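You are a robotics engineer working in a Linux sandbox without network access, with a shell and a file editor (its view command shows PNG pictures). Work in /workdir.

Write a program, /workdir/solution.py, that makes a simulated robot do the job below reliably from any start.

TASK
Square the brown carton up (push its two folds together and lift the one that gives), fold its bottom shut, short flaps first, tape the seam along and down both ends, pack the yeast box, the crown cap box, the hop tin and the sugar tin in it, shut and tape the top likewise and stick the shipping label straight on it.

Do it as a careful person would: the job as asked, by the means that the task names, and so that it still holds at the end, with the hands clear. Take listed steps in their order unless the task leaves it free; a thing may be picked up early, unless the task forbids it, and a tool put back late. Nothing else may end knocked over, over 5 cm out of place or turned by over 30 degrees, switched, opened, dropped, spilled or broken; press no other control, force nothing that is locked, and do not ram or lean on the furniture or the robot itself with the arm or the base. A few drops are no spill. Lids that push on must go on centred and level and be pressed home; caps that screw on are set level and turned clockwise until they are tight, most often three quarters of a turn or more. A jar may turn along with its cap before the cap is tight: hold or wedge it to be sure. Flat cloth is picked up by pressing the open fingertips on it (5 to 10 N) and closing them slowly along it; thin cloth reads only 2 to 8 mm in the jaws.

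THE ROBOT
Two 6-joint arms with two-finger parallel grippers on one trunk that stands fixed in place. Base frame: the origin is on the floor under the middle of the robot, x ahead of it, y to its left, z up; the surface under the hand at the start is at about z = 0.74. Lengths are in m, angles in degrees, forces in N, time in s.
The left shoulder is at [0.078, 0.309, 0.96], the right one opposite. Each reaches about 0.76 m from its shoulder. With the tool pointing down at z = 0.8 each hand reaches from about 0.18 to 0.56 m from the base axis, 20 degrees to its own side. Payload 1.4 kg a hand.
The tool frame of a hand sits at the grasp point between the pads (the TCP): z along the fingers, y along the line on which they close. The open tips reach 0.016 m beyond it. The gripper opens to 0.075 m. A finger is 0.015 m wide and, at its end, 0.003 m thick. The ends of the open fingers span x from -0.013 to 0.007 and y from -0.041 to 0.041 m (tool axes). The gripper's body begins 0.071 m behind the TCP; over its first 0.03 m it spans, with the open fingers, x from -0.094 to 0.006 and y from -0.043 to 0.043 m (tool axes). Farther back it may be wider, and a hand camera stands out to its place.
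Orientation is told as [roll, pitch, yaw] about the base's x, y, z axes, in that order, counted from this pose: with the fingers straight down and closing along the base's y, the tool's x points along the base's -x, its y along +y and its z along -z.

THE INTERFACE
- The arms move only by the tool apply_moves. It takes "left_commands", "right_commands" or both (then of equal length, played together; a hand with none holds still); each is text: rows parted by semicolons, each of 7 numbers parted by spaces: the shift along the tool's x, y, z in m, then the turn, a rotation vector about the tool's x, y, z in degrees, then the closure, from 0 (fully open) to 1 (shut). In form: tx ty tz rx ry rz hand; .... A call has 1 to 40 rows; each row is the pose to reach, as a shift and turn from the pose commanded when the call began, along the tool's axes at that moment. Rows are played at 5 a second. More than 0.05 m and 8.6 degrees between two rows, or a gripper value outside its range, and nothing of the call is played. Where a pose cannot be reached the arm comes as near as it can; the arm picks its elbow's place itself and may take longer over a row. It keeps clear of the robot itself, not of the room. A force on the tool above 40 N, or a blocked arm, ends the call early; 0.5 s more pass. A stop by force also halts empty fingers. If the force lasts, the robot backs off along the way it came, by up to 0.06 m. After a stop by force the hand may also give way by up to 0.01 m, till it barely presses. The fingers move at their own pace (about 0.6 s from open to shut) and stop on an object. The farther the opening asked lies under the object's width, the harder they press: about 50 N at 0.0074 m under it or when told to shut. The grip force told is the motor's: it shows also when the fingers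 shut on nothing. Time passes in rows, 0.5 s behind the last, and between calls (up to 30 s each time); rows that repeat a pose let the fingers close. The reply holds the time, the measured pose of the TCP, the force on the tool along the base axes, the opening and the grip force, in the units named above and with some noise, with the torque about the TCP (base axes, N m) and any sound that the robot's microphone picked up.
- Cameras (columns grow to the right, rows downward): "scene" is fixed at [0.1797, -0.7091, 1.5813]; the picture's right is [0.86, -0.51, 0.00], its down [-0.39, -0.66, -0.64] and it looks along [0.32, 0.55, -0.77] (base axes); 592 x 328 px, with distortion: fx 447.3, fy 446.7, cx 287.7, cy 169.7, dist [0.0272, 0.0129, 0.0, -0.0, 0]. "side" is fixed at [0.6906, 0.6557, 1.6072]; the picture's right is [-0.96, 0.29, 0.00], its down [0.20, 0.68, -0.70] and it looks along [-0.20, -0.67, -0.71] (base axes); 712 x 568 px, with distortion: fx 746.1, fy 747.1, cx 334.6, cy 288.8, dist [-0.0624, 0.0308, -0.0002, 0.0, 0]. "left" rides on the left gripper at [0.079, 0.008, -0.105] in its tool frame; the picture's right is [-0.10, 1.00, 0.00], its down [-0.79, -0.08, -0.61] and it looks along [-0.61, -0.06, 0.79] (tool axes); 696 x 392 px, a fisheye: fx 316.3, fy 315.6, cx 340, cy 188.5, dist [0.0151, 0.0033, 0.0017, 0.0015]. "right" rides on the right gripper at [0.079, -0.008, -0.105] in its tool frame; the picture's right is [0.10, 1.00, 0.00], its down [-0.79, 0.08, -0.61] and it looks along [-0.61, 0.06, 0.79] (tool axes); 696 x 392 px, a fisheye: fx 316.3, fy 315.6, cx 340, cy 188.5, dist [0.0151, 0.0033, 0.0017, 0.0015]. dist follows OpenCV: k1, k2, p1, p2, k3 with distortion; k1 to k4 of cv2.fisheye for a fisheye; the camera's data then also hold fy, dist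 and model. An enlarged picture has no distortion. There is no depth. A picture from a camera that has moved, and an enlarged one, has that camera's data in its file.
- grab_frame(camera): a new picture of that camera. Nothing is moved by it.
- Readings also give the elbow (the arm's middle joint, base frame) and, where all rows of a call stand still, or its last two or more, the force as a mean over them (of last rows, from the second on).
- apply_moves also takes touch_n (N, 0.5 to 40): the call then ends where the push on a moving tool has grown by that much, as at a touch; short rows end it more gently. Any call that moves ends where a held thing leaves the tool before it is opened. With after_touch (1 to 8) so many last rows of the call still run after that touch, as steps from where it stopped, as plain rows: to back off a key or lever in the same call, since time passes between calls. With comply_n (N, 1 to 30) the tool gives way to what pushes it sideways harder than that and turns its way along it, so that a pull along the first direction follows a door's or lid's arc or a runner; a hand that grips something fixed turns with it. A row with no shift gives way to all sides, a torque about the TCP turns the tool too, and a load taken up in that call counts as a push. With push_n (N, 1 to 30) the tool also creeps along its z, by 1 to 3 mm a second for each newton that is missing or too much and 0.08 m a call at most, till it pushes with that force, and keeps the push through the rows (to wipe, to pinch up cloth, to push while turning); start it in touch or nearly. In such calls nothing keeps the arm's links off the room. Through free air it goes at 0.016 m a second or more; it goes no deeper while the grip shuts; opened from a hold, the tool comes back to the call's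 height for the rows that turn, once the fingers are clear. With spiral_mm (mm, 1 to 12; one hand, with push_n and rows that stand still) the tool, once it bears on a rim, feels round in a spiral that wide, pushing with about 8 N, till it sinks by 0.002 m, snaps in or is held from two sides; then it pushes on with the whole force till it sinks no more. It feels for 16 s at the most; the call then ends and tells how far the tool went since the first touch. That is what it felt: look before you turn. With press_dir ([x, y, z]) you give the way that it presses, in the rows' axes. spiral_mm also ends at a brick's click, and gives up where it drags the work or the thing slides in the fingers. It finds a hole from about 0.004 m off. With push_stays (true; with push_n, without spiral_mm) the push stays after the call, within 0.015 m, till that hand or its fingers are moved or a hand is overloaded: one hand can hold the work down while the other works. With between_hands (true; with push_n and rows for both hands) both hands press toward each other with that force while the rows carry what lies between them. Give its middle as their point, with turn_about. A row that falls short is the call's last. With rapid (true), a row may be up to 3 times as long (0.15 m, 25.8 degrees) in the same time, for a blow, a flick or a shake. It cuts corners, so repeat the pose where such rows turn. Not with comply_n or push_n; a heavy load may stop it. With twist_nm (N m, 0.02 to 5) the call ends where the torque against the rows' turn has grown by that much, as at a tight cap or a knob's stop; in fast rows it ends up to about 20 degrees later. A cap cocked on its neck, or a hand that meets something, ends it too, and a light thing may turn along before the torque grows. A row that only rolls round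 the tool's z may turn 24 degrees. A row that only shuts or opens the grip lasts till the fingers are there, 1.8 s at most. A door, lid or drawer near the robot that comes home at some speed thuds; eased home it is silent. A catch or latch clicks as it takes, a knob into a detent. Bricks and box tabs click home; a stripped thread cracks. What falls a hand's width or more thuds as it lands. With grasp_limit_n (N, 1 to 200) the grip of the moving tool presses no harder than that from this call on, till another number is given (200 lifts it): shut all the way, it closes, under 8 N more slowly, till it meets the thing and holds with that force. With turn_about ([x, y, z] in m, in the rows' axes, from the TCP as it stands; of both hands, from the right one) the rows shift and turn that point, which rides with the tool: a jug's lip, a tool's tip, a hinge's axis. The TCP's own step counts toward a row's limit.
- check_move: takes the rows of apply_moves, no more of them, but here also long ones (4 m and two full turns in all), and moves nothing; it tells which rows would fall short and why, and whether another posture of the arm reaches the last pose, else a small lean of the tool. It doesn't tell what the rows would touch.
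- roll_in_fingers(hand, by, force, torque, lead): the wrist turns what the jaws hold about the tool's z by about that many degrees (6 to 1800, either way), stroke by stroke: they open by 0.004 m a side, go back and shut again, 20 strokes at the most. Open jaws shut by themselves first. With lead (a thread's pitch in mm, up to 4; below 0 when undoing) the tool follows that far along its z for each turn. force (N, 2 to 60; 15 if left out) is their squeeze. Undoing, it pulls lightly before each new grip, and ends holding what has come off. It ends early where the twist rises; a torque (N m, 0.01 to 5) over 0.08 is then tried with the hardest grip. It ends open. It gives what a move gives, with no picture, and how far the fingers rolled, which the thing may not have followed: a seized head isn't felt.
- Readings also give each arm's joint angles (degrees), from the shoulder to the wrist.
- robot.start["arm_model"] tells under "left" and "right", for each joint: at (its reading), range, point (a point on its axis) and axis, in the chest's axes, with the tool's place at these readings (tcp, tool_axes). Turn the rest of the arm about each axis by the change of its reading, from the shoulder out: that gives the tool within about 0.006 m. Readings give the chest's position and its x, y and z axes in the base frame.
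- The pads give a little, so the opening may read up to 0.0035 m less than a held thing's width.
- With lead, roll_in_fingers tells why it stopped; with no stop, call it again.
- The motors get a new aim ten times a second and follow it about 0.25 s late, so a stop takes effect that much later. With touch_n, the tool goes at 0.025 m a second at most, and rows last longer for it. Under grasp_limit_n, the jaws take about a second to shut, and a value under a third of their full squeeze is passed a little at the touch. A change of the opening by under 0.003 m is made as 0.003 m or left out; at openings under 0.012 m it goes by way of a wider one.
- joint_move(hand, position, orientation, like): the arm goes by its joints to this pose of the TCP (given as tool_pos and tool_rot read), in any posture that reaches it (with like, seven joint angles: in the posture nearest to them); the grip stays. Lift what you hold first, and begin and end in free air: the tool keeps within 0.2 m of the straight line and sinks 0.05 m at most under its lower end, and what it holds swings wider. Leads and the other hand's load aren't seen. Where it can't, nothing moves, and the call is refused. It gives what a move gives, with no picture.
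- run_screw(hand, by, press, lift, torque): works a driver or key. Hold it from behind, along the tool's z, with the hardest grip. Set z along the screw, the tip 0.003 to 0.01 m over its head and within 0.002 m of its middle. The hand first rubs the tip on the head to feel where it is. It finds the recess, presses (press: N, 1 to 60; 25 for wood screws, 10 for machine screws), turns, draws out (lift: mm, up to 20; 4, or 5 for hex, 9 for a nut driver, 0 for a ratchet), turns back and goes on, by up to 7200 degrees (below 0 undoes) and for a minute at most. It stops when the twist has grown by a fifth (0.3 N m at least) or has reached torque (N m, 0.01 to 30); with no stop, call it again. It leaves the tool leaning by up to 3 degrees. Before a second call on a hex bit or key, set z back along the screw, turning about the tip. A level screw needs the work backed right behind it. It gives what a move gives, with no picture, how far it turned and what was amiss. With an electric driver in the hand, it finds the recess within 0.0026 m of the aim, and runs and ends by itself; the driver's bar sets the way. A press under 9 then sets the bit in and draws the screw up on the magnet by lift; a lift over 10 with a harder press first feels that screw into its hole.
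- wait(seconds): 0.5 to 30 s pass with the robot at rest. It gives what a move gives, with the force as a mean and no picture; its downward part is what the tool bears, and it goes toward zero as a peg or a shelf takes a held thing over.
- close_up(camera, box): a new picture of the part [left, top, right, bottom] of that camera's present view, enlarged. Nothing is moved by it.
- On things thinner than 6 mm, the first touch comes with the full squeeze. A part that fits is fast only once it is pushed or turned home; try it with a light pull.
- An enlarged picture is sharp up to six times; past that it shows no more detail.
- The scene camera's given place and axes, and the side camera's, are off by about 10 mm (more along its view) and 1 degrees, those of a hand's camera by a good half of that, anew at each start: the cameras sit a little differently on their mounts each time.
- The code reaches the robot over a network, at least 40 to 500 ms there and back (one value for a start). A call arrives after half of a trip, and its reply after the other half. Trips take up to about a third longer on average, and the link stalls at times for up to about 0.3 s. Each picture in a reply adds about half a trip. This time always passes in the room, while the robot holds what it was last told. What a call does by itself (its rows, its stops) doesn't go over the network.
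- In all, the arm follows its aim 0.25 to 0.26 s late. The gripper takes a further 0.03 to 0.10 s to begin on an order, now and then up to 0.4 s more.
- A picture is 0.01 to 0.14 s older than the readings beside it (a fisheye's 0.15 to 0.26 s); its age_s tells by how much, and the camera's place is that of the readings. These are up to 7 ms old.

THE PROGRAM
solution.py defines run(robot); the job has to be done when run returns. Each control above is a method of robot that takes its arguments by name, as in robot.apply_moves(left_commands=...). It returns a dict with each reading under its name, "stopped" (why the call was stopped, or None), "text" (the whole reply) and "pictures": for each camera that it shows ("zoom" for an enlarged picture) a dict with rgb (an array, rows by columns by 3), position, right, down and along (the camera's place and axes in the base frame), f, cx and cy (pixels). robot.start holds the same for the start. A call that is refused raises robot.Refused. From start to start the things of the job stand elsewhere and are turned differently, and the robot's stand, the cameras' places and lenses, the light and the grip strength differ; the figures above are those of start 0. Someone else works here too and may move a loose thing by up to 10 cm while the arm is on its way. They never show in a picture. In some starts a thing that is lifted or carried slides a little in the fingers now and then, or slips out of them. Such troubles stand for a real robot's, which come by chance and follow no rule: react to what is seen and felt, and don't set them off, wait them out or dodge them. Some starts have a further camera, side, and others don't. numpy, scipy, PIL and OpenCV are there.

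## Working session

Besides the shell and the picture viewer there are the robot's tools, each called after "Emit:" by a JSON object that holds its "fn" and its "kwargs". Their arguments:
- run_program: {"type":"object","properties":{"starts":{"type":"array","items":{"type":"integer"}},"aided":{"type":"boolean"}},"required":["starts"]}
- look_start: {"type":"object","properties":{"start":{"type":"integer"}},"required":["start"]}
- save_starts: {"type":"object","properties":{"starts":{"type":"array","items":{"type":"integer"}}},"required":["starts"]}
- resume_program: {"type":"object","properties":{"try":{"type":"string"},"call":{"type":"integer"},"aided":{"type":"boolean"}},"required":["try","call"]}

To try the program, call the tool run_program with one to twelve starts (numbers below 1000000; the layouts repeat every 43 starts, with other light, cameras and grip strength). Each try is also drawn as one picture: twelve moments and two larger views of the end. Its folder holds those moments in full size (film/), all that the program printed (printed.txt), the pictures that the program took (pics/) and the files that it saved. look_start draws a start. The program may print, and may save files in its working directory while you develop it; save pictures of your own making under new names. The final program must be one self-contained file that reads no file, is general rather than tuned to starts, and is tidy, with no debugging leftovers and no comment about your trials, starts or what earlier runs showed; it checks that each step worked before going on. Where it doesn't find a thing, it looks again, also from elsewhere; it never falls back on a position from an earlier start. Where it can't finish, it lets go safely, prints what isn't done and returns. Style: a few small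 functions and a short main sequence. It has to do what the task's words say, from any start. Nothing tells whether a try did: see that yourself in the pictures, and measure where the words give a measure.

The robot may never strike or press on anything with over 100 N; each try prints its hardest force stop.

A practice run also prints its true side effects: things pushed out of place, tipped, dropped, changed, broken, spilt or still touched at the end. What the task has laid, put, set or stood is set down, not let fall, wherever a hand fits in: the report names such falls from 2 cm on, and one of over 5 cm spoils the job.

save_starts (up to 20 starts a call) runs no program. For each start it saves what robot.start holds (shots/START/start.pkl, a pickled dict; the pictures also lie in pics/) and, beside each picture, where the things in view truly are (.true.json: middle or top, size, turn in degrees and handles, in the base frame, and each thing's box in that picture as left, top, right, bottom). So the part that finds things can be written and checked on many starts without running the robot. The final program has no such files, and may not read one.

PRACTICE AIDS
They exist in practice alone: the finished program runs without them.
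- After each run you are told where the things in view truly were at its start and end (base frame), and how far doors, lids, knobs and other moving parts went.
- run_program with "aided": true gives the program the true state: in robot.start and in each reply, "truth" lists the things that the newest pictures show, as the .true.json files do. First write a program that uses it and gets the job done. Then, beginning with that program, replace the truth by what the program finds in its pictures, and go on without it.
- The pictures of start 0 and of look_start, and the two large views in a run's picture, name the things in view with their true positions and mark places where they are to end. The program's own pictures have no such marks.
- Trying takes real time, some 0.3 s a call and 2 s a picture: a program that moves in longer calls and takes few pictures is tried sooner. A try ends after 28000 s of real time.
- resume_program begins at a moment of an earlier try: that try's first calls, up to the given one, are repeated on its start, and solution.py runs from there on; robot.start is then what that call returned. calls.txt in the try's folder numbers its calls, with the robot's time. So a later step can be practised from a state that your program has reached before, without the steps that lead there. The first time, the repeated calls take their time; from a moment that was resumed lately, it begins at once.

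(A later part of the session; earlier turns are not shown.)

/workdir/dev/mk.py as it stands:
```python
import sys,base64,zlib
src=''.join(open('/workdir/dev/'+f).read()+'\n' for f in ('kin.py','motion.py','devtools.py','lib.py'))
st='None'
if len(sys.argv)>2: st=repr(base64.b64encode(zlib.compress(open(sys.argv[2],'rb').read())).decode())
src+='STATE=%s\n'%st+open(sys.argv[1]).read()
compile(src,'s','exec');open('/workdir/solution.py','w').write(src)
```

```bash
cd /workdir; ls; ls src dev; wc -l src/*; cat mk.py
```

```text
dev
last.sh
lg.sh
lg2.sh
m.png
mk.py
mont.py
pics
runs
shots
solution.py
src
start0
summ.py
dev:
aik.py
c1.py
c10.py
c11.pkl
c11.py
c12.py
c13.py
c2.pkl
c2.py
c3.py
c4.py
c5.py
c6.py
c7.py
c8.pkl
c8.py
c9.py
coll.py
devtools.py
dry.py
e1.py
e10.py
e11.py
e12.py
e13.py
e14.py
e15.py
e16.py
e17.py
e18.py
e19.py
e2.py
e20.py
e21.py
e22.py
e23.py
e24.py
e25.py
e26.py
e27.py
e28.py
e29.py
e3.py
e30.py
e31.py
e32.py
e33.py
e34.py
e35.py
e4.py
e40.py
e5.py
e6.py
e7.py
e8.py
e9.py
fit2.py
fitcoll.py
kin.py
lay.py
lay2.py
lay3.py
lay4.py
lib.py
mk.py
motion.py
rect.py
spheres.pkl
t0.py
tr.py
vis.py
w2.py
w3.py
w4.py
w5.py
w6.py
w7.py
w8.py
w9.py
ws.py

src:
a_core.py
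b_vision.py
c_survey.py
y_main.py
z_dev.py
  162 src/a_core.py
  200 src/b_vision.py
   14 src/c_survey.py
    9 src/y_main.py
   79 src/z_dev.py
  464 total
"""python3 mk.py [stop=N] [ck=path] [snaps=0] [x=extra.py] -> solution.py with the development harness"""
import sys,base64,zlib,glob
o=dict(a.split('=') for a in sys.argv[1:])
src=''.join(open(f).read()+'\n' for f in sorted(glob.glob('/workdir/src/[a-z]_*.py')))
src+='STATE=%r\nSTOP=%s\nSNAPS=%s\n'%(base64.b64encode(zlib.compress(open(o['ck'],'rb').read())).decode() if 'ck' in o else None,o.get('stop'),o.get('snaps',1))
if 'x' in o: src+=open(o['x']).read()
compile(src,'s','exec');open('/workdir/solution.py','w').write(src)
```

```bash
cd /workdir; cat src/a_core.py
```

```text
"""Square up a carton, tape its bottom, pack it, tape its top and label it, with two arms."""
import re
import cv2
import numpy as np
from scipy import ndimage
from scipy.spatial.transform import Rotation

class Trouble(Exception):
    """A step did not come out as it should."""
def need(condition,what):
    if not condition: raise Trouble(what)

'## Poses'
TABLE=.74
DEG=np.pi/180
DOWN=np.diag((-1.,1.,-1.,1.))
def shift(x=0.,y=0.,z=0.):
    M=np.eye(4);M[:3,3]=x,y,z;return M
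def turn(vector):
    """The turn by a rotation vector (radians)."""
    M=np.eye(4);M[:3,:3]=cv2.Rodrigues(np.asarray(vector,float))[0];return M
def rx(degrees): return turn((degrees*DEG,0,0))
def ry(degrees): return turn((0,degrees*DEG,0))
def rz(degrees): return turn((0,0,degrees*DEG))
def rotvec(M): return Rotation.from_matrix(M[:3,:3]).as_rotvec()
def axes(x,y,z):
    M=np.eye(4);M[:3,:3]=np.array((x,y,z),float).T;return M
def inv(M): return np.linalg.inv(M)
def nudge(d): return shift(*d[:3])@turn(d[3:6])
def move(M,points): return np.asarray(points,float)@M[:3,:3].T+M[:3,3]
def unit(v): return np.asarray(v,float)/np.linalg.norm(v,axis=-1,keepdims=True)
def cos(degrees): return np.cos(np.multiply(degrees,DEG))
def sin(degrees): return np.sin(np.multiply(degrees,DEG))
def wrap(degrees,period=360): return (degrees+period/2)%period-period/2
def spot(x,y,heading=0.):
    """A frame on the table."""
    return shift(x,y,TABLE)@rz(heading)
def heading(M): return np.arctan2(M[1,0],M[0,0])/DEG
def placed(point,M):
    """The axes of M, at another point."""
    return shift(*(point-M[:3,3]))@M
def between(A,B,t): return placed(A[:3,3]+t*(B[:3,3]-A[:3,3]),A@turn(t*rotvec(inv(A)@B)))
def apart(A,B): return np.array((np.linalg.norm(A[:3,3]-B[:3,3]),np.linalg.norm(rotvec(inv(A)@B))/DEG))
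def tip(point,M,at=(0,0,.016)):
    """The tool pose with the axes of M that has its point `at` (the fingertips) on `point`."""
    return placed(point-M[:3,:3]@at,M)
def leaning(lean_x,lean_y,yaw=0):
    """Tool axes for a hand that stands off its tips by these angles along x and y; the jaws close along y, turned by yaw."""
    z=-unit((np.tan(lean_x*DEG),np.tan(lean_y*DEG),1));x=unit(np.cross(rz(yaw)[:3,1],z))
    return axes(x,np.cross(z,x),z)

'## The arms'
LIMITS=DEG*np.array(((-148,173),(-88,118),(2,175),(-88,88),(2,178),(-118,118)))
UPPER,FORE,CRANK,WRIST,HAND=.264,.2523,.2404,.074,np.array((.044,0,.1664))
SERVO=1/np.array((80,80,80,12,12,12))
FLEX=DEG*np.array((.07,.07,.07,.35,.35,.35))
'# What the readings miss: six joint offsets, the place and turn of the camera on its mount, and of the arm on its stand.'
ERROR_MEAN=np.r_[DEG*np.array((0,.3,.1,0,0,0)),np.zeros(6),0,0,-.002,0,-1.1*DEG,0]
ERROR_SPREAD=np.r_[DEG*np.array((.2,.4,.4,2.5,2,4.5)),.003,.005,.009,[.6*DEG]*3,.011,.007,.003,[.35*DEG]*3]
def shoulder(side): return np.array((.06,.3*side,.96))
def chain(side,q):
    """The tool's pose at the joint angles q, and a point and an axis for each joint."""
    base=turn((0,0,-side*q[0]));out,across,up=base[:3,:3].T;points=[shoulder(side),shoulder(side)+.02*out]
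    for length,a in((UPPER,q[1]),(FORE,q[1]+q[2]-CRANK),(WRIST,q[1:4].sum())): points.append(points[-1]+length*(np.sin(a)*out+np.cos(a)*up))
    M=base@turn((0,q[1:4].sum()-np.pi,0))@DOWN@turn((side*(np.pi/2-q[4]),0,0));fifth=-side*M[:3,0];M=M@turn((0,0,-side*q[5]))
    return placed(points[4]+M[:3,:3]@HAND,M),np.array(points+points[4:]),np.array((-side*up,across,across,across,fifth,-side*M[:3,2]))
def solve(side,M):
    """The joint angles for a tool pose, whatever the joints' limits."""
    x,y,z=M[:3,:3].T;w=M[:3,3]-M[:3,:3]@HAND-shoulder(side);bearing=np.arctan2(w[1],w[0]);c,s=np.cos(bearing),np.sin(bearing)
    pitch=np.arctan2(-z[2],z[0]*c+z[1]*s);r=np.hypot(w[0],w[1])-.02-WRIST*np.cos(pitch);h=w[2]+WRIST*np.sin(pitch)
    bend=np.arccos(np.clip((r*r+h*h-UPPER**2-FORE**2)/(2*UPPER*FORE),-1,1))
    second=np.arctan2(r,h)-np.arctan2(FORE*np.sin(bend),UPPER+FORE*np.cos(bend));x0=-np.array((np.sin(pitch)*c,np.sin(pitch)*s,np.cos(pitch)))
    return np.array((-side*bearing,second,bend+CRANK,wrap(pitch-second-bend-CRANK+np.pi/2,2*np.pi),np.arccos(np.clip(side*(z[0]*s-z[1]*c),-1,1)),side*np.arctan2(x0@y,x0@x)))
def sag(side,q):
    """How far the joints give under the arm's own weight."""
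    M,P,A=chain(side,q);masses=np.array(((P[1]+P[2])/2,(P[2]+P[3])/2,P[4]+.22*M[:3,2]))
    weight=np.array(((0,0,0),(12,12,5),(0,12,5),(0,0,5),(0,0,5),(0,0,5)));lever=weight@masses-weight.sum(1)[:,None]*P
    return FLEX*(lever[:,0]*A[:,1]-lever[:,1]*A[:,0])
class Arm:
    """One arm. Its poses are true ones; `order` turns them into poses as the robot reads them."""
    def __init__(self,name,side,start):
        self.name,self.side,self.closure=name,side,0.
        self.read(start);self.sent=self.reading;self.mount=inv(self.reading)@stated_pose(start['pictures'][name]);self.correct(ERROR_MEAN)
    def read(self,reply):
        turned=Rotation.from_euler('xyz',reply[self.name+'_tool_rot'],degrees=True)
        self.reading=shift(*reply[self.name+'_tool_pos'])@turn(turned.as_rotvec())@DOWN
        self.q=DEG*np.delete(reply[self.name+'_joint angles'],2);self.gap=reply[self.name+'_finger_gap']
    def correct(self,errors):
        self.errors=errors;self.base=shift(*shoulder(self.side))@nudge(errors[12:])@shift(*-shoulder(self.side))
    def true(self,q): return self.base@chain(self.side,q+self.errors[:6]+sag(self.side,q))[0]
    def camera(self,q): return self.true(q)@self.mount@nudge(self.errors[6:12])
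    @property
    def pose(self): return self.true(self.q)
    @property
    def aim(self): return self.true(solve(self.side,self.sent))
    def ease(self,*poses):
        """By how many degrees the tightest joint stays within its range at these poses."""
        q=np.array([solve(self.side,inv(self.base)@M) for M in poses])-self.errors[:6]
        low=np.maximum(LIMITS[:,0],DEG*np.array((-90,-90,25,-90,12,-120)))
        return min((q-low).min(),(np.minimum(LIMITS[:,1],168*DEG)-q).min())/DEG
    def joints(self,M):
        """The motors' angles for the pose M; at a joint's limit the hand keeps its place and turns a little."""
        M=inv(self.base)@M;q=solve(self.side,M);slack=self.errors[:6]+sag(self.side,q);q=q-slack
        low,high=LIMITS[:,0]+DEG*np.array((2,2,18,2,2,2)),LIMITS[:,1]-2*DEG
        for _ in range(12):
            q=np.clip(q,low,high);free=(q>low)&(q<high);now,P,A=chain(self.side,q+slack)
            miss=np.r_[M[:3,3]-now[:3,3],.05*rotvec(M@inv(now))]
            if free.all() and miss@miss<1e-8: break
            J=np.c_[np.cross(A,now[:3,3]-P),.05*A].T*free;q=q+np.clip(np.linalg.solve(J.T@J+2e-5*np.eye(6),J.T@miss),-.2,.2)
        return np.clip(q,low,high)
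    def order(self,M): return chain(self.side,self.joints(M))[0]
    def loaded(self,M,force,at=None,*more):
        """The pose to aim at so that the soft arm stands at M while it exerts forces at points (the fingertips if none is given)."""
        q=self.joints(M);_,P,A=chain(self.side,q);loads=[(force,move(M,(0,0,.012)) if at is None else at),*more]
        return self.true(q+(SERVO+FLEX)*sum(np.cross(A,point-P)@np.asarray(f,float) for f,point in loads))
    def line(self,A,B):
        """Poses (as read) along the straight way from A to B; wide turns go the way that the joints allow."""
        if apart(A,B)[1]<50: return [A,B]
        a,b=solve(self.side,A),solve(self.side,B)
        return [A,*(placed(between(A,B,t)[:3,3],chain(self.side,a+t*(b-a))[0]) for t in np.arange(1,8)/8),B]
def along(line,t):
    i=min(int(t*(len(line)-1)),len(line)-2);return between(line[i],line[i+1],t*(len(line)-1)-i)
class Body:
    """The robot's two arms and its cameras."""
    def __init__(self,robot):
        self.robot=robot;self.arms=self.left,self.right=Arm('left',1,robot.start),Arm('right',-1,robot.start)
        self.scene=stated_pose(robot.start['pictures']['scene']);self.heard=[]
    def note(self,reply):
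        for arm in self.arms: arm.read(reply)
        self.heard+=re.findall(r'\w+',' '.join(re.findall(r'heard: (.*)',reply['text'])))
        return reply
    def wait(self,seconds): self.note(self.robot.wait(seconds=seconds))
    def play(self,tracks,**options):
        """Send rows of (pose as read, closure) for one arm or both; a call that is stopped is trouble."""
        for arm,rows in tracks.items():
            steps=[(inv(arm.sent)@M,closure) for M,closure in rows]
            options[arm.name+'_commands']=';'.join(' '.join('%.5f'%v for v in(*D[:3,3],*rotvec(D)/DEG,c)) for D,c in steps)
        reply=self.note(self.robot.apply_moves(**options));row=re.search(r'stopped in row (\d+)',reply['text'])
        for arm,rows in tracks.items(): arm.sent,arm.closure=rows[int(row.group(1))-1 if row else -1]
        if reply['stopped']:
            for arm in self.arms: arm.sent=arm.reading
            raise Trouble(reply['stopped'])
    def go(self,ways,speed=.22,spin=40,hold=0,**options):
        """Move arms through waypoints, in step. A waypoint is a pose or (pose, closure); None stands for no change."""
        ways={arm:way if isinstance(way,list) else [way] for arm,way in ways.items()};tracks={arm:[(arm.sent,arm.closure)] for arm in ways}
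        for i in range(max(map(len,ways.values()))):
            legs={}
            for arm,way in ways.items():
                point=way[min(i,len(way)-1)];M,closure=point if isinstance(point,tuple) else (point,None);A,was=tracks[arm][-1]
                legs[arm]=arm.line(A,A if M is None else arm.order(M)),was if closure is None else closure
            seconds=max((apart(A,B)*(len(line)-1)/(speed,spin)).max() for line,_ in legs.values() for A,B in zip(line,line[1:]))
            count=max(1,int(np.ceil(5*seconds-.01)))
            for arm,(line,closure) in legs.items(): tracks[arm]+=[(along(line,(k+1)/count),closure) for k in range(count)]
        tracks={arm:rows[1:]+rows[-1:]*hold for arm,rows in tracks.items()}
        for first in range(0,max(map(len,tracks.values())),40): self.play({arm:rows[first:first+40] for arm,rows in tracks.items()},**options)
    def look(self,*cameras):
        """New pictures from the named cameras (all, if none is named), placed where they truly are."""
        views=[]
        for name in cameras or('left','right','scene'):
            picture=self.note(self.robot.grab_frame(camera=name))['pictures'][name];arm=getattr(self,name) if name!='scene' else None
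            views.append(View(picture,arm.camera(arm.q) if arm else self.scene,arm))
        return views
```

```bash
cd /workdir; cat src/b_vision.py
```

```text
'## Seeing'
def stated_pose(picture):
    u,_,v=np.linalg.svd(np.c_[picture['right'],picture['down'],picture['along']])
    return shift(*picture['position'])@axes(*(u@v).T)
def above(values,limit,soft=.02):
    """A soft test: 0 well under the limit, 1 well over it."""
    return np.clip((values-limit)/(2*soft)+.5,0,1)
class View:
    """A picture with its camera."""
    def __init__(self,picture,pose,arm=None):
        self.pose,self.arm,self.q=pose,arm,arm and arm.q;self.inks={}
        self.focal=np.array((picture['f'],picture.get('fy',picture['f'])));self.middle=np.array((picture['cx'],picture['cy']))
        self.lens,self.fisheye=picture.get('dist',(0,0)),picture.get('model')=='fisheye'
        red,green,blue=cv2.split(cv2.GaussianBlur(picture['rgb'].astype(np.float32),(0,0),.7));total=red+green+blue+20
        warm=(red-blue)/total;cast=np.clip(np.median(np.append(warm[warm<-.06],-.16))+.16,-.04,.04)
        self.tones=warm-np.float32(cast),(green-(red+blue)/2)/total,total/765
    def project(self,points,pose=None):
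        x,y,z=np.moveaxis(move(inv(self.pose if pose is None else pose),points),-1,0);k=self.lens
        if self.fisheye:
            r=np.hypot(x,y)+1e-12;t=np.arctan2(r,z);scale=t*np.polyval((*k[3::-1],1),t*t)/r
        else:
            z=np.maximum(z,1e-3);scale=np.polyval((k[1],k[0],1),np.minimum((x*x+y*y)/z**2,2))/z
        return np.stack((scale*x,scale*y),-1)*self.focal+self.middle
    def ink(self,colour):
        """How much each pixel looks like that material, from 0 to 1."""
        if colour not in self.inks: self.inks[colour]=np.float32(COLOURS[colour](*self.tones))
        return self.inks[colour]
    def pick(self,colour,pixels):
        u,v=np.float32(np.moveaxis(np.atleast_2d(pixels.reshape(len(pixels),-1,2)),-1,0))
        return cv2.remap(self.ink(colour),u,v,cv2.INTER_LINEAR).reshape(pixels.shape[:-1])
    def see(self,colour,points): return self.pick(colour,self.project(points))
def white(warm,green,light): return above(.085,abs(warm-.02))*above(.05,abs(green))*above(light,.42,.08)
'# Materials by warmth, greenness and lightness.'
COLOURS={
    'table':lambda w,g,l:above(-.055,w,.035)*above(w,-.245)*above(.04,g),
    'card':lambda w,g,l:above(w,.075,.035)*above(g,-.045,.015)*above(.035,g,.01),
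    'tape':lambda w,g,l:above(w,.245)*above(g,-.05,.015)*above(.03,g,.01),
    'red':lambda w,g,l:above(w,.1)*above(-.065,g),
    'green':lambda w,g,l:above(g,.06),
    'yellow':lambda w,g,l:above(w,.22)*above(g,.02,.01),
    'blue':lambda w,g,l:above(-.245,w),
    'white':white,
    'dark':lambda w,g,l:above(.3,l,.05)*above(.12,abs(w))*above(.05,abs(g)),
    'gun':lambda w,g,l:above(w,.1,.04)*above(.03,g),
    'thing':lambda w,g,l:np.maximum.reduce((white(w,g,l),above(-.245,w),above(g,.06),above(w,.1)))}
def blocks(*parts):
    """A shape made of blocks, each given as (pose, half sizes)."""
    return np.array([pose for pose,_ in parts]),np.array([half for _,half in parts])
def drum(pose,radius,half_height): return [(pose@rz(a),(radius*.98,radius*.26,half_height)) for a in range(0,180,30)]
def on_shape(shape,which,where):
    poses,half=shape;return np.einsum('nij,nj->ni',poses[which,:3,:3],where*half[which])+poses[which,:3,3]
def depth(eye,points,shape):
    """For the ray from the eye through each point: where it meets the shape, as a share of the way to the point (inf: nowhere)."""
    poses,half=shape;start=np.einsum('mi,mij->mj',eye-poses[:,:3,3],poses[:,:3,:3]);way=np.einsum('ni,mij->nmj',points-eye,poses[:,:3,:3])+1e-12
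    a,b=(-half-start)/way,(half-start)/way;enter=np.minimum(a,b).max(2)
    return np.where((enter<np.maximum(a,b).min(2))&(enter>0),enter,np.inf).min(1)
def outline(eye,shape,step=.006):
    """Points on the shape's outline as seen from the eye: their block, their place on it (in half sizes) and the way outward."""
    which,where,outward=[],[],[]
    for k,(pose,half) in enumerate(zip(*shape)):
        e=move(inv(pose),eye)
        for a,i,j in np.ndindex(3,2,2):
            corner=np.roll((0.,2*i-1,2*j-1),a);count=int(2*half[a]/step)
            if count and(corner*e>half).sum()==1:
                normal=unit(np.cross(np.eye(3)[a],corner*half-e));which+=[k]*count
                where+=list(corner+np.outer((np.arange(count)+.5)*2/count-1,np.eye(3)[a]))
                outward+=[pose[:3,:3]@normal*np.sign(normal@(corner*half))]*count
    which,where=np.array(which),np.array(where);points=on_shape(shape,which,where)
    outward=np.array(outward)*np.linalg.norm(points-eye,axis=1)[:,None]
    free=np.all([np.isinf(depth(eye,points+angle*outward,shape)) for angle in(3e-4,.006,.012)],0)
    return which[free],where[free],outward[free]
class Edges:
    """Where a view shows a shape's outline: the steps from the `inner` material to an `outer` one within `reach` pixels."""
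    def __init__(self,view,shape,inner,outer,reach):
        which,where,outward=outline(view.pose[:3,3],shape);points=on_shape(shape,which,where);pixels=view.project(points)
        normal=unit(view.project(points+1e-3*outward)-pixels);t=np.arange(-reach-4,reach+4.1,.5);rays=pixels[:,None]+t[:,None]*normal[:,None]
        inside,outside=view.pick(inner,rays),sum(view.pick(colour,rays) for colour in outer)
        before,after=(ndimage.uniform_filter1d(ink,5,axis=1) for ink in(inside,outside));strength=np.minimum(before[:,2:-14],after[:,14:-2])
        best=(strength-.15*abs(t[8:-8])/reach).argmax(1);rows=np.arange(len(best));found=strength[rows,best]>.6
        window=(inside-outside)[rows[:,None],best[:,None]+np.arange(17)];offset=t[best+8]+.25*window.sum(1)
        self.doubts=np.sum(~found&((after[:,len(t)//2-6]>.6)&(after[:,len(t)//2+6]>.6)|(before[:,len(t)//2+6]>.6)))
        self.view,self.which,self.where,self.normal=view,which[found],where[found],normal[found];self.pixels=(pixels+offset[:,None]*normal)[found]
    def misses(self,shape,pose=None):
        return((self.view.project(on_shape(shape,self.which,self.where),pose)-self.pixels)*self.normal).sum(1)
def adjust(misses,x,mean,spread,scale,rounds=3):
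    """Robust least squares for the values x, with a prior on each; gives them and how uncertain they are."""
    for _ in range(rounds):
        miss=misses(x);slope=np.array([misses(x+1e-4*step)-miss for step in np.diag(spread)]).T/1e-4
        weight=1/(1+(miss/scale)**2)/(2*scale)**2;cover=np.linalg.inv(slope.T*weight@slope+np.eye(len(x)))
        x=x-spread*(cover@(slope.T@(weight*miss)+(x-mean)/spread))
    return x,spread*np.sqrt(np.diag(cover))
def fit(views,model,guess,spread,inner,outer=('table',),reaches=(24,12,6,3)):
    """Fit the values of a model to its outline in the views: the values, how uncertain each is, and the share of the outline that agrees."""
    x=mean=np.array(guess,float)
    for reach in reaches:
        shape=model(x);edges=[Edges(view,shape,inner,outer,reach) for view in views]
        def misses(x):
            shape=model(x);return np.concatenate([e.misses(shape) for e in edges])
        x,unsure=adjust(misses,x,mean,np.array(spread,float),reach/3)
    miss=abs(misses(x));return x,unsure,np.sum(miss<2.5)/(len(miss)+sum(e.doubts for e in edges)+10)
def grid(xs,ys,headings):
    return np.array(np.meshgrid(xs,ys,headings,indexing='ij')).reshape(3,-1).T
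def spread_over(places,points):
    """Points given in a thing's frame on the table, for each of its places (x, y, heading)."""
    (x,y,a),(u,v,z)=places.T[:,:,None],np.asarray(points,float).T
    return np.stack(np.broadcast_arrays(x+u*cos(a)-v*sin(a),y+u*sin(a)+v*cos(a),z+TABLE),-1)
def search(views,places,*marks):
    """The best of the places (x, y, heading) for a thing, and its score. A mark is (material, points of the thing that show it)."""
    scores=[]
    for part in np.array_split(places,len(places)//4000+1):
        scores.append(np.prod([np.mean([view.see(colour,spread_over(part,points)).mean(1) for view in views],0) for colour,points in marks],0))
    scores=np.concatenate(scores);return places[scores.argmax()],scores.max()
def ring(half_x,half_y,z,count=4):
    """Points round a rectangle."""
    t=np.arange(count)*2/count-1
    return [(k*half_x*u,k*half_y*v,z) for k in(1,-1) for u,v in(*zip(t,[-1]*count),*zip([1]*count,t))]

'## The things'
'# The carton: x along its long walls, z toward one set of flaps. Flaps are told in the order -y, +x, +y, -x.'
FLAP,SHORT_HINGE,LONG_HINGE=.0855,.0468,.0507
LYING=shift(0,0,.007)@axes((0,1,0),(0,0,1),(1,0,0))
def carton_shape(frame,shear=90,upper=(0,0,0,0),lower=(0,0,0,0)):
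    slant=.085*np.array((-cos(shear),sin(shear),0));parts=[]
    for i,(middle,facing) in enumerate(((-slant,0),((.12,0,0),180-shear),(slant,180),((-.12,0,0),-shear))):
        wall=frame@shift(*middle)@rz(facing)@shift(y=-.002);length,height=((.12,LONG_HINGE),(.085,SHORT_HINGE))[i%2]
        parts.append((wall,(length,.002,height)))
        parts+=[(wall@shift(z=k*height)@rx(-k*fold)@shift(z=k*FLAP/2),(length-.004,.002,FLAP/2)) for k,fold in((1,upper[i]),(-1,lower[i]))]
    return blocks(*parts)
def flat_shape(place): return carton_shape(spot(*place)@LYING,2)
'# Goods: colour and half sizes; those with equal sides are tins.'
GOODS={'yeast box':('blue',(.0425,.025,.015)),'crown cap box':('red',(.04,.026,.02)),'hop tin':('green',(.027,.027,.02)),'sugar tin':('yellow',(.025,.025,.019))}
def good_shape(name,place):
    x,y,z=half=GOODS[name][1];middle=spot(*place)@shift(z=z)
    return blocks(*drum(middle,x,z)) if x==y else blocks((middle,half))
'# The tape gun: its origin is the middle of the roller, z the roller\'s axis; the handle lies along -x.'
GUN_HEIGHT=.029
GUN=np.array((-.2315,.029,.0625,.011,.015,-.104,.056,.053,.024))
def gun_shape(frame):
    return blocks((frame@shift(*GUN[:2]),GUN[2:5]),*drum(frame@shift(*GUN[5:7]),*GUN[7:]))
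def lying_gun(place): return spot(*place)@shift(z=GUN_HEIGHT)
LABEL_HEIGHT=.075
def label_shape(frame): return blocks((frame,(.057,.038,.0002)))
def find_flat(views):
    """Where the flat carton lies, roughly."""
    places=grid(np.arange(.25,.65,.02),np.arange(-.45,.3,.02),np.arange(-45,46,7.5))
    return search(views,places,('card',ring(.115,.185,.012)),('table',ring(.16,.23,0)))[0]
def find_good(views,name,near=None):
    """Where one of the goods stands, or None."""
    colour,(x,y,z)=GOODS[name];turns=[0] if x==y else np.arange(0,180,20);k=.7 if x==y else .85
    xs,ys=(np.arange(.18,.8,.012),np.arange(-.3,.6,.012)) if near is None else near[:2,None]+np.arange(-.13,.13,.008)
    place,score=search(views,grid(xs,ys,turns),(colour,ring(k*x,k*y,z,2)+ring(k*x,k*y,2*z,2)),('thing',[(u*x,0,2*z) for u in(-.6,-.3,0,.3,.6)]),('table',ring(x+.015,y+.015,0,2)))
    place,unsure,agree=fit(views,lambda p:good_shape(name,p),place,(.01,.01,1e-3 if x==y else 15),'thing',reaches=(10,5,3))
    return place if score>.01 and agree>.4 and unsure[:2].max()<.003 else None
def find_gun(views,near=None):
    """Where the tape gun lies, or None."""
    places=grid(np.arange(.4,.8,.015),np.arange(-.75,-.3,.015),np.arange(-40,90,10)) if near is None else near+grid(*[np.arange(-.13,.13,.012)]*2,np.arange(-30,31,10))
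    handle=[(u,.029,.044) for u in np.linspace(-.28,-.18,6)];roll=[(-.104+.044*cos(a),.056+.044*sin(a),.053) for a in range(0,360,45)]
    place,score=search(views,places,('red',handle),('tape',roll),('red',[(-.104,.056,.055)]))
    place,unsure,agree=fit(views,lambda p:gun_shape(lying_gun(p)),place,(.02,.02,10),'gun',reaches=(14,7,3))
    return place if score>.005 and agree>.4 and unsure[2]<1 else None
def find_label(views,near=None):
    """Where the label lies on its feeder (x points away from its free end), or None."""
    xs,ys=(np.arange(.42,.9,.012),np.arange(-.6,-.08,.012)) if near is None else near[:2,None]+np.arange(-.13,.13,.008)
    rim=[(u,v,LABEL_HEIGHT) for u in(-.015,.02,.055) for v in(-.048,.048)]+[(.07,v,LABEL_HEIGHT) for v in(-.03,0,.03)]
    place,score=search(views,grid(xs,ys,np.arange(-50,51,10)),('white',ring(.048,.03,LABEL_HEIGHT,3)),('dark',rim))
    place,unsure,agree=fit(views,lambda p:label_shape(spot(*p)@shift(z=LABEL_HEIGHT)),place,(.01,.01,10),'white',('dark','table'),(10,5,3))
    return place if score>.01 and agree>.4 and unsure[2]<1.5 else None
def table_edges(views):
    """The x of the table's near edge and the y of its left edge."""
    xs,ys=np.arange(.14,.7,.005),np.arange(-.5,.65,.005);points=spread_over(grid(xs,ys,0),[(0,0,0)])[:,0].reshape(len(xs),len(ys),3)
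    blue=np.max([view.see('table',points) for view in views],0)>.8
    return xs[np.argmax(blue[:,ys<.35].mean(1)>.3)],ys[::-1][np.argmax(blue[xs>.35].mean(0)[::-1]>.3)]

'## Calibration'
FINGERTIPS=np.array(((.005,-.039,.016),(.005,.039,.016)))
def fingertips(views):
    """The pixels of the open fingertips: the tops of what stays dark in all these views of a hand's camera."""
    coloured=np.max([np.hypot(w,g)*(l>.1)+(l>.55) for w,g,l in(view.tones for view in views)],0)>.1;found=[]
    for u,v in np.int32(views[0].project(FINGERTIPS,views[0].arm.mount)):
        parts=ndimage.label(ndimage.binary_opening(~coloured[v-50:v+80,u-60:u+60]))[0]
        y,x=np.nonzero(parts==np.bincount(parts[-1])[1:].argmax()+1);top=y<y.min()+4
        found.append((x[top].mean()+u-60,y[top].mean()+v-51.7))
    return np.array(found)
def calibrate(body,views,place):
    """Find what the readings miss from views of the flat carton; gives the carton's place and the share of its outline that agrees."""
    stated=stated_pose(body.robot.start['pictures']['scene']);own={arm:[view for view in views if view.arm is arm] for arm in body.arms}
    tips={arm:fingertips(own[arm]) for arm in body.arms}
    x=mean=np.r_[place,ERROR_MEAN,ERROR_MEAN,np.zeros(6)];spread=np.r_[.03,.03,8,ERROR_SPREAD,ERROR_SPREAD,.01,.01,.02,[DEG]*3]
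    def assume(x):
        body.left.correct(x[3:21]);body.right.correct(x[21:39]);body.scene=stated@nudge(x[39:])
        for view in views: view.pose=view.arm.camera(view.q) if view.arm else body.scene
        return flat_shape(x[:3])
    def misses(x):
        shape=assume(x);fingers=[own[arm][0].project(FINGERTIPS,arm.mount@nudge(arm.errors[6:12]))-tips[arm] for arm in body.arms]
        return np.concatenate([e.misses(shape) for e in edges]+[np.ravel(fingers)]*10)
    for reach in(45,30,15,8,4):
        shape=assume(x);edges=[Edges(view,shape,'card',('table',),reach) for view in views]
        x=adjust(misses,x,mean,spread,reach/3)[0]
    shape=assume(x);close=sum(np.sum(abs(e.misses(shape))<2) for e in edges)
    return x[:3],close/(sum(len(e.which)+e.doubts for e in edges)+10)
```

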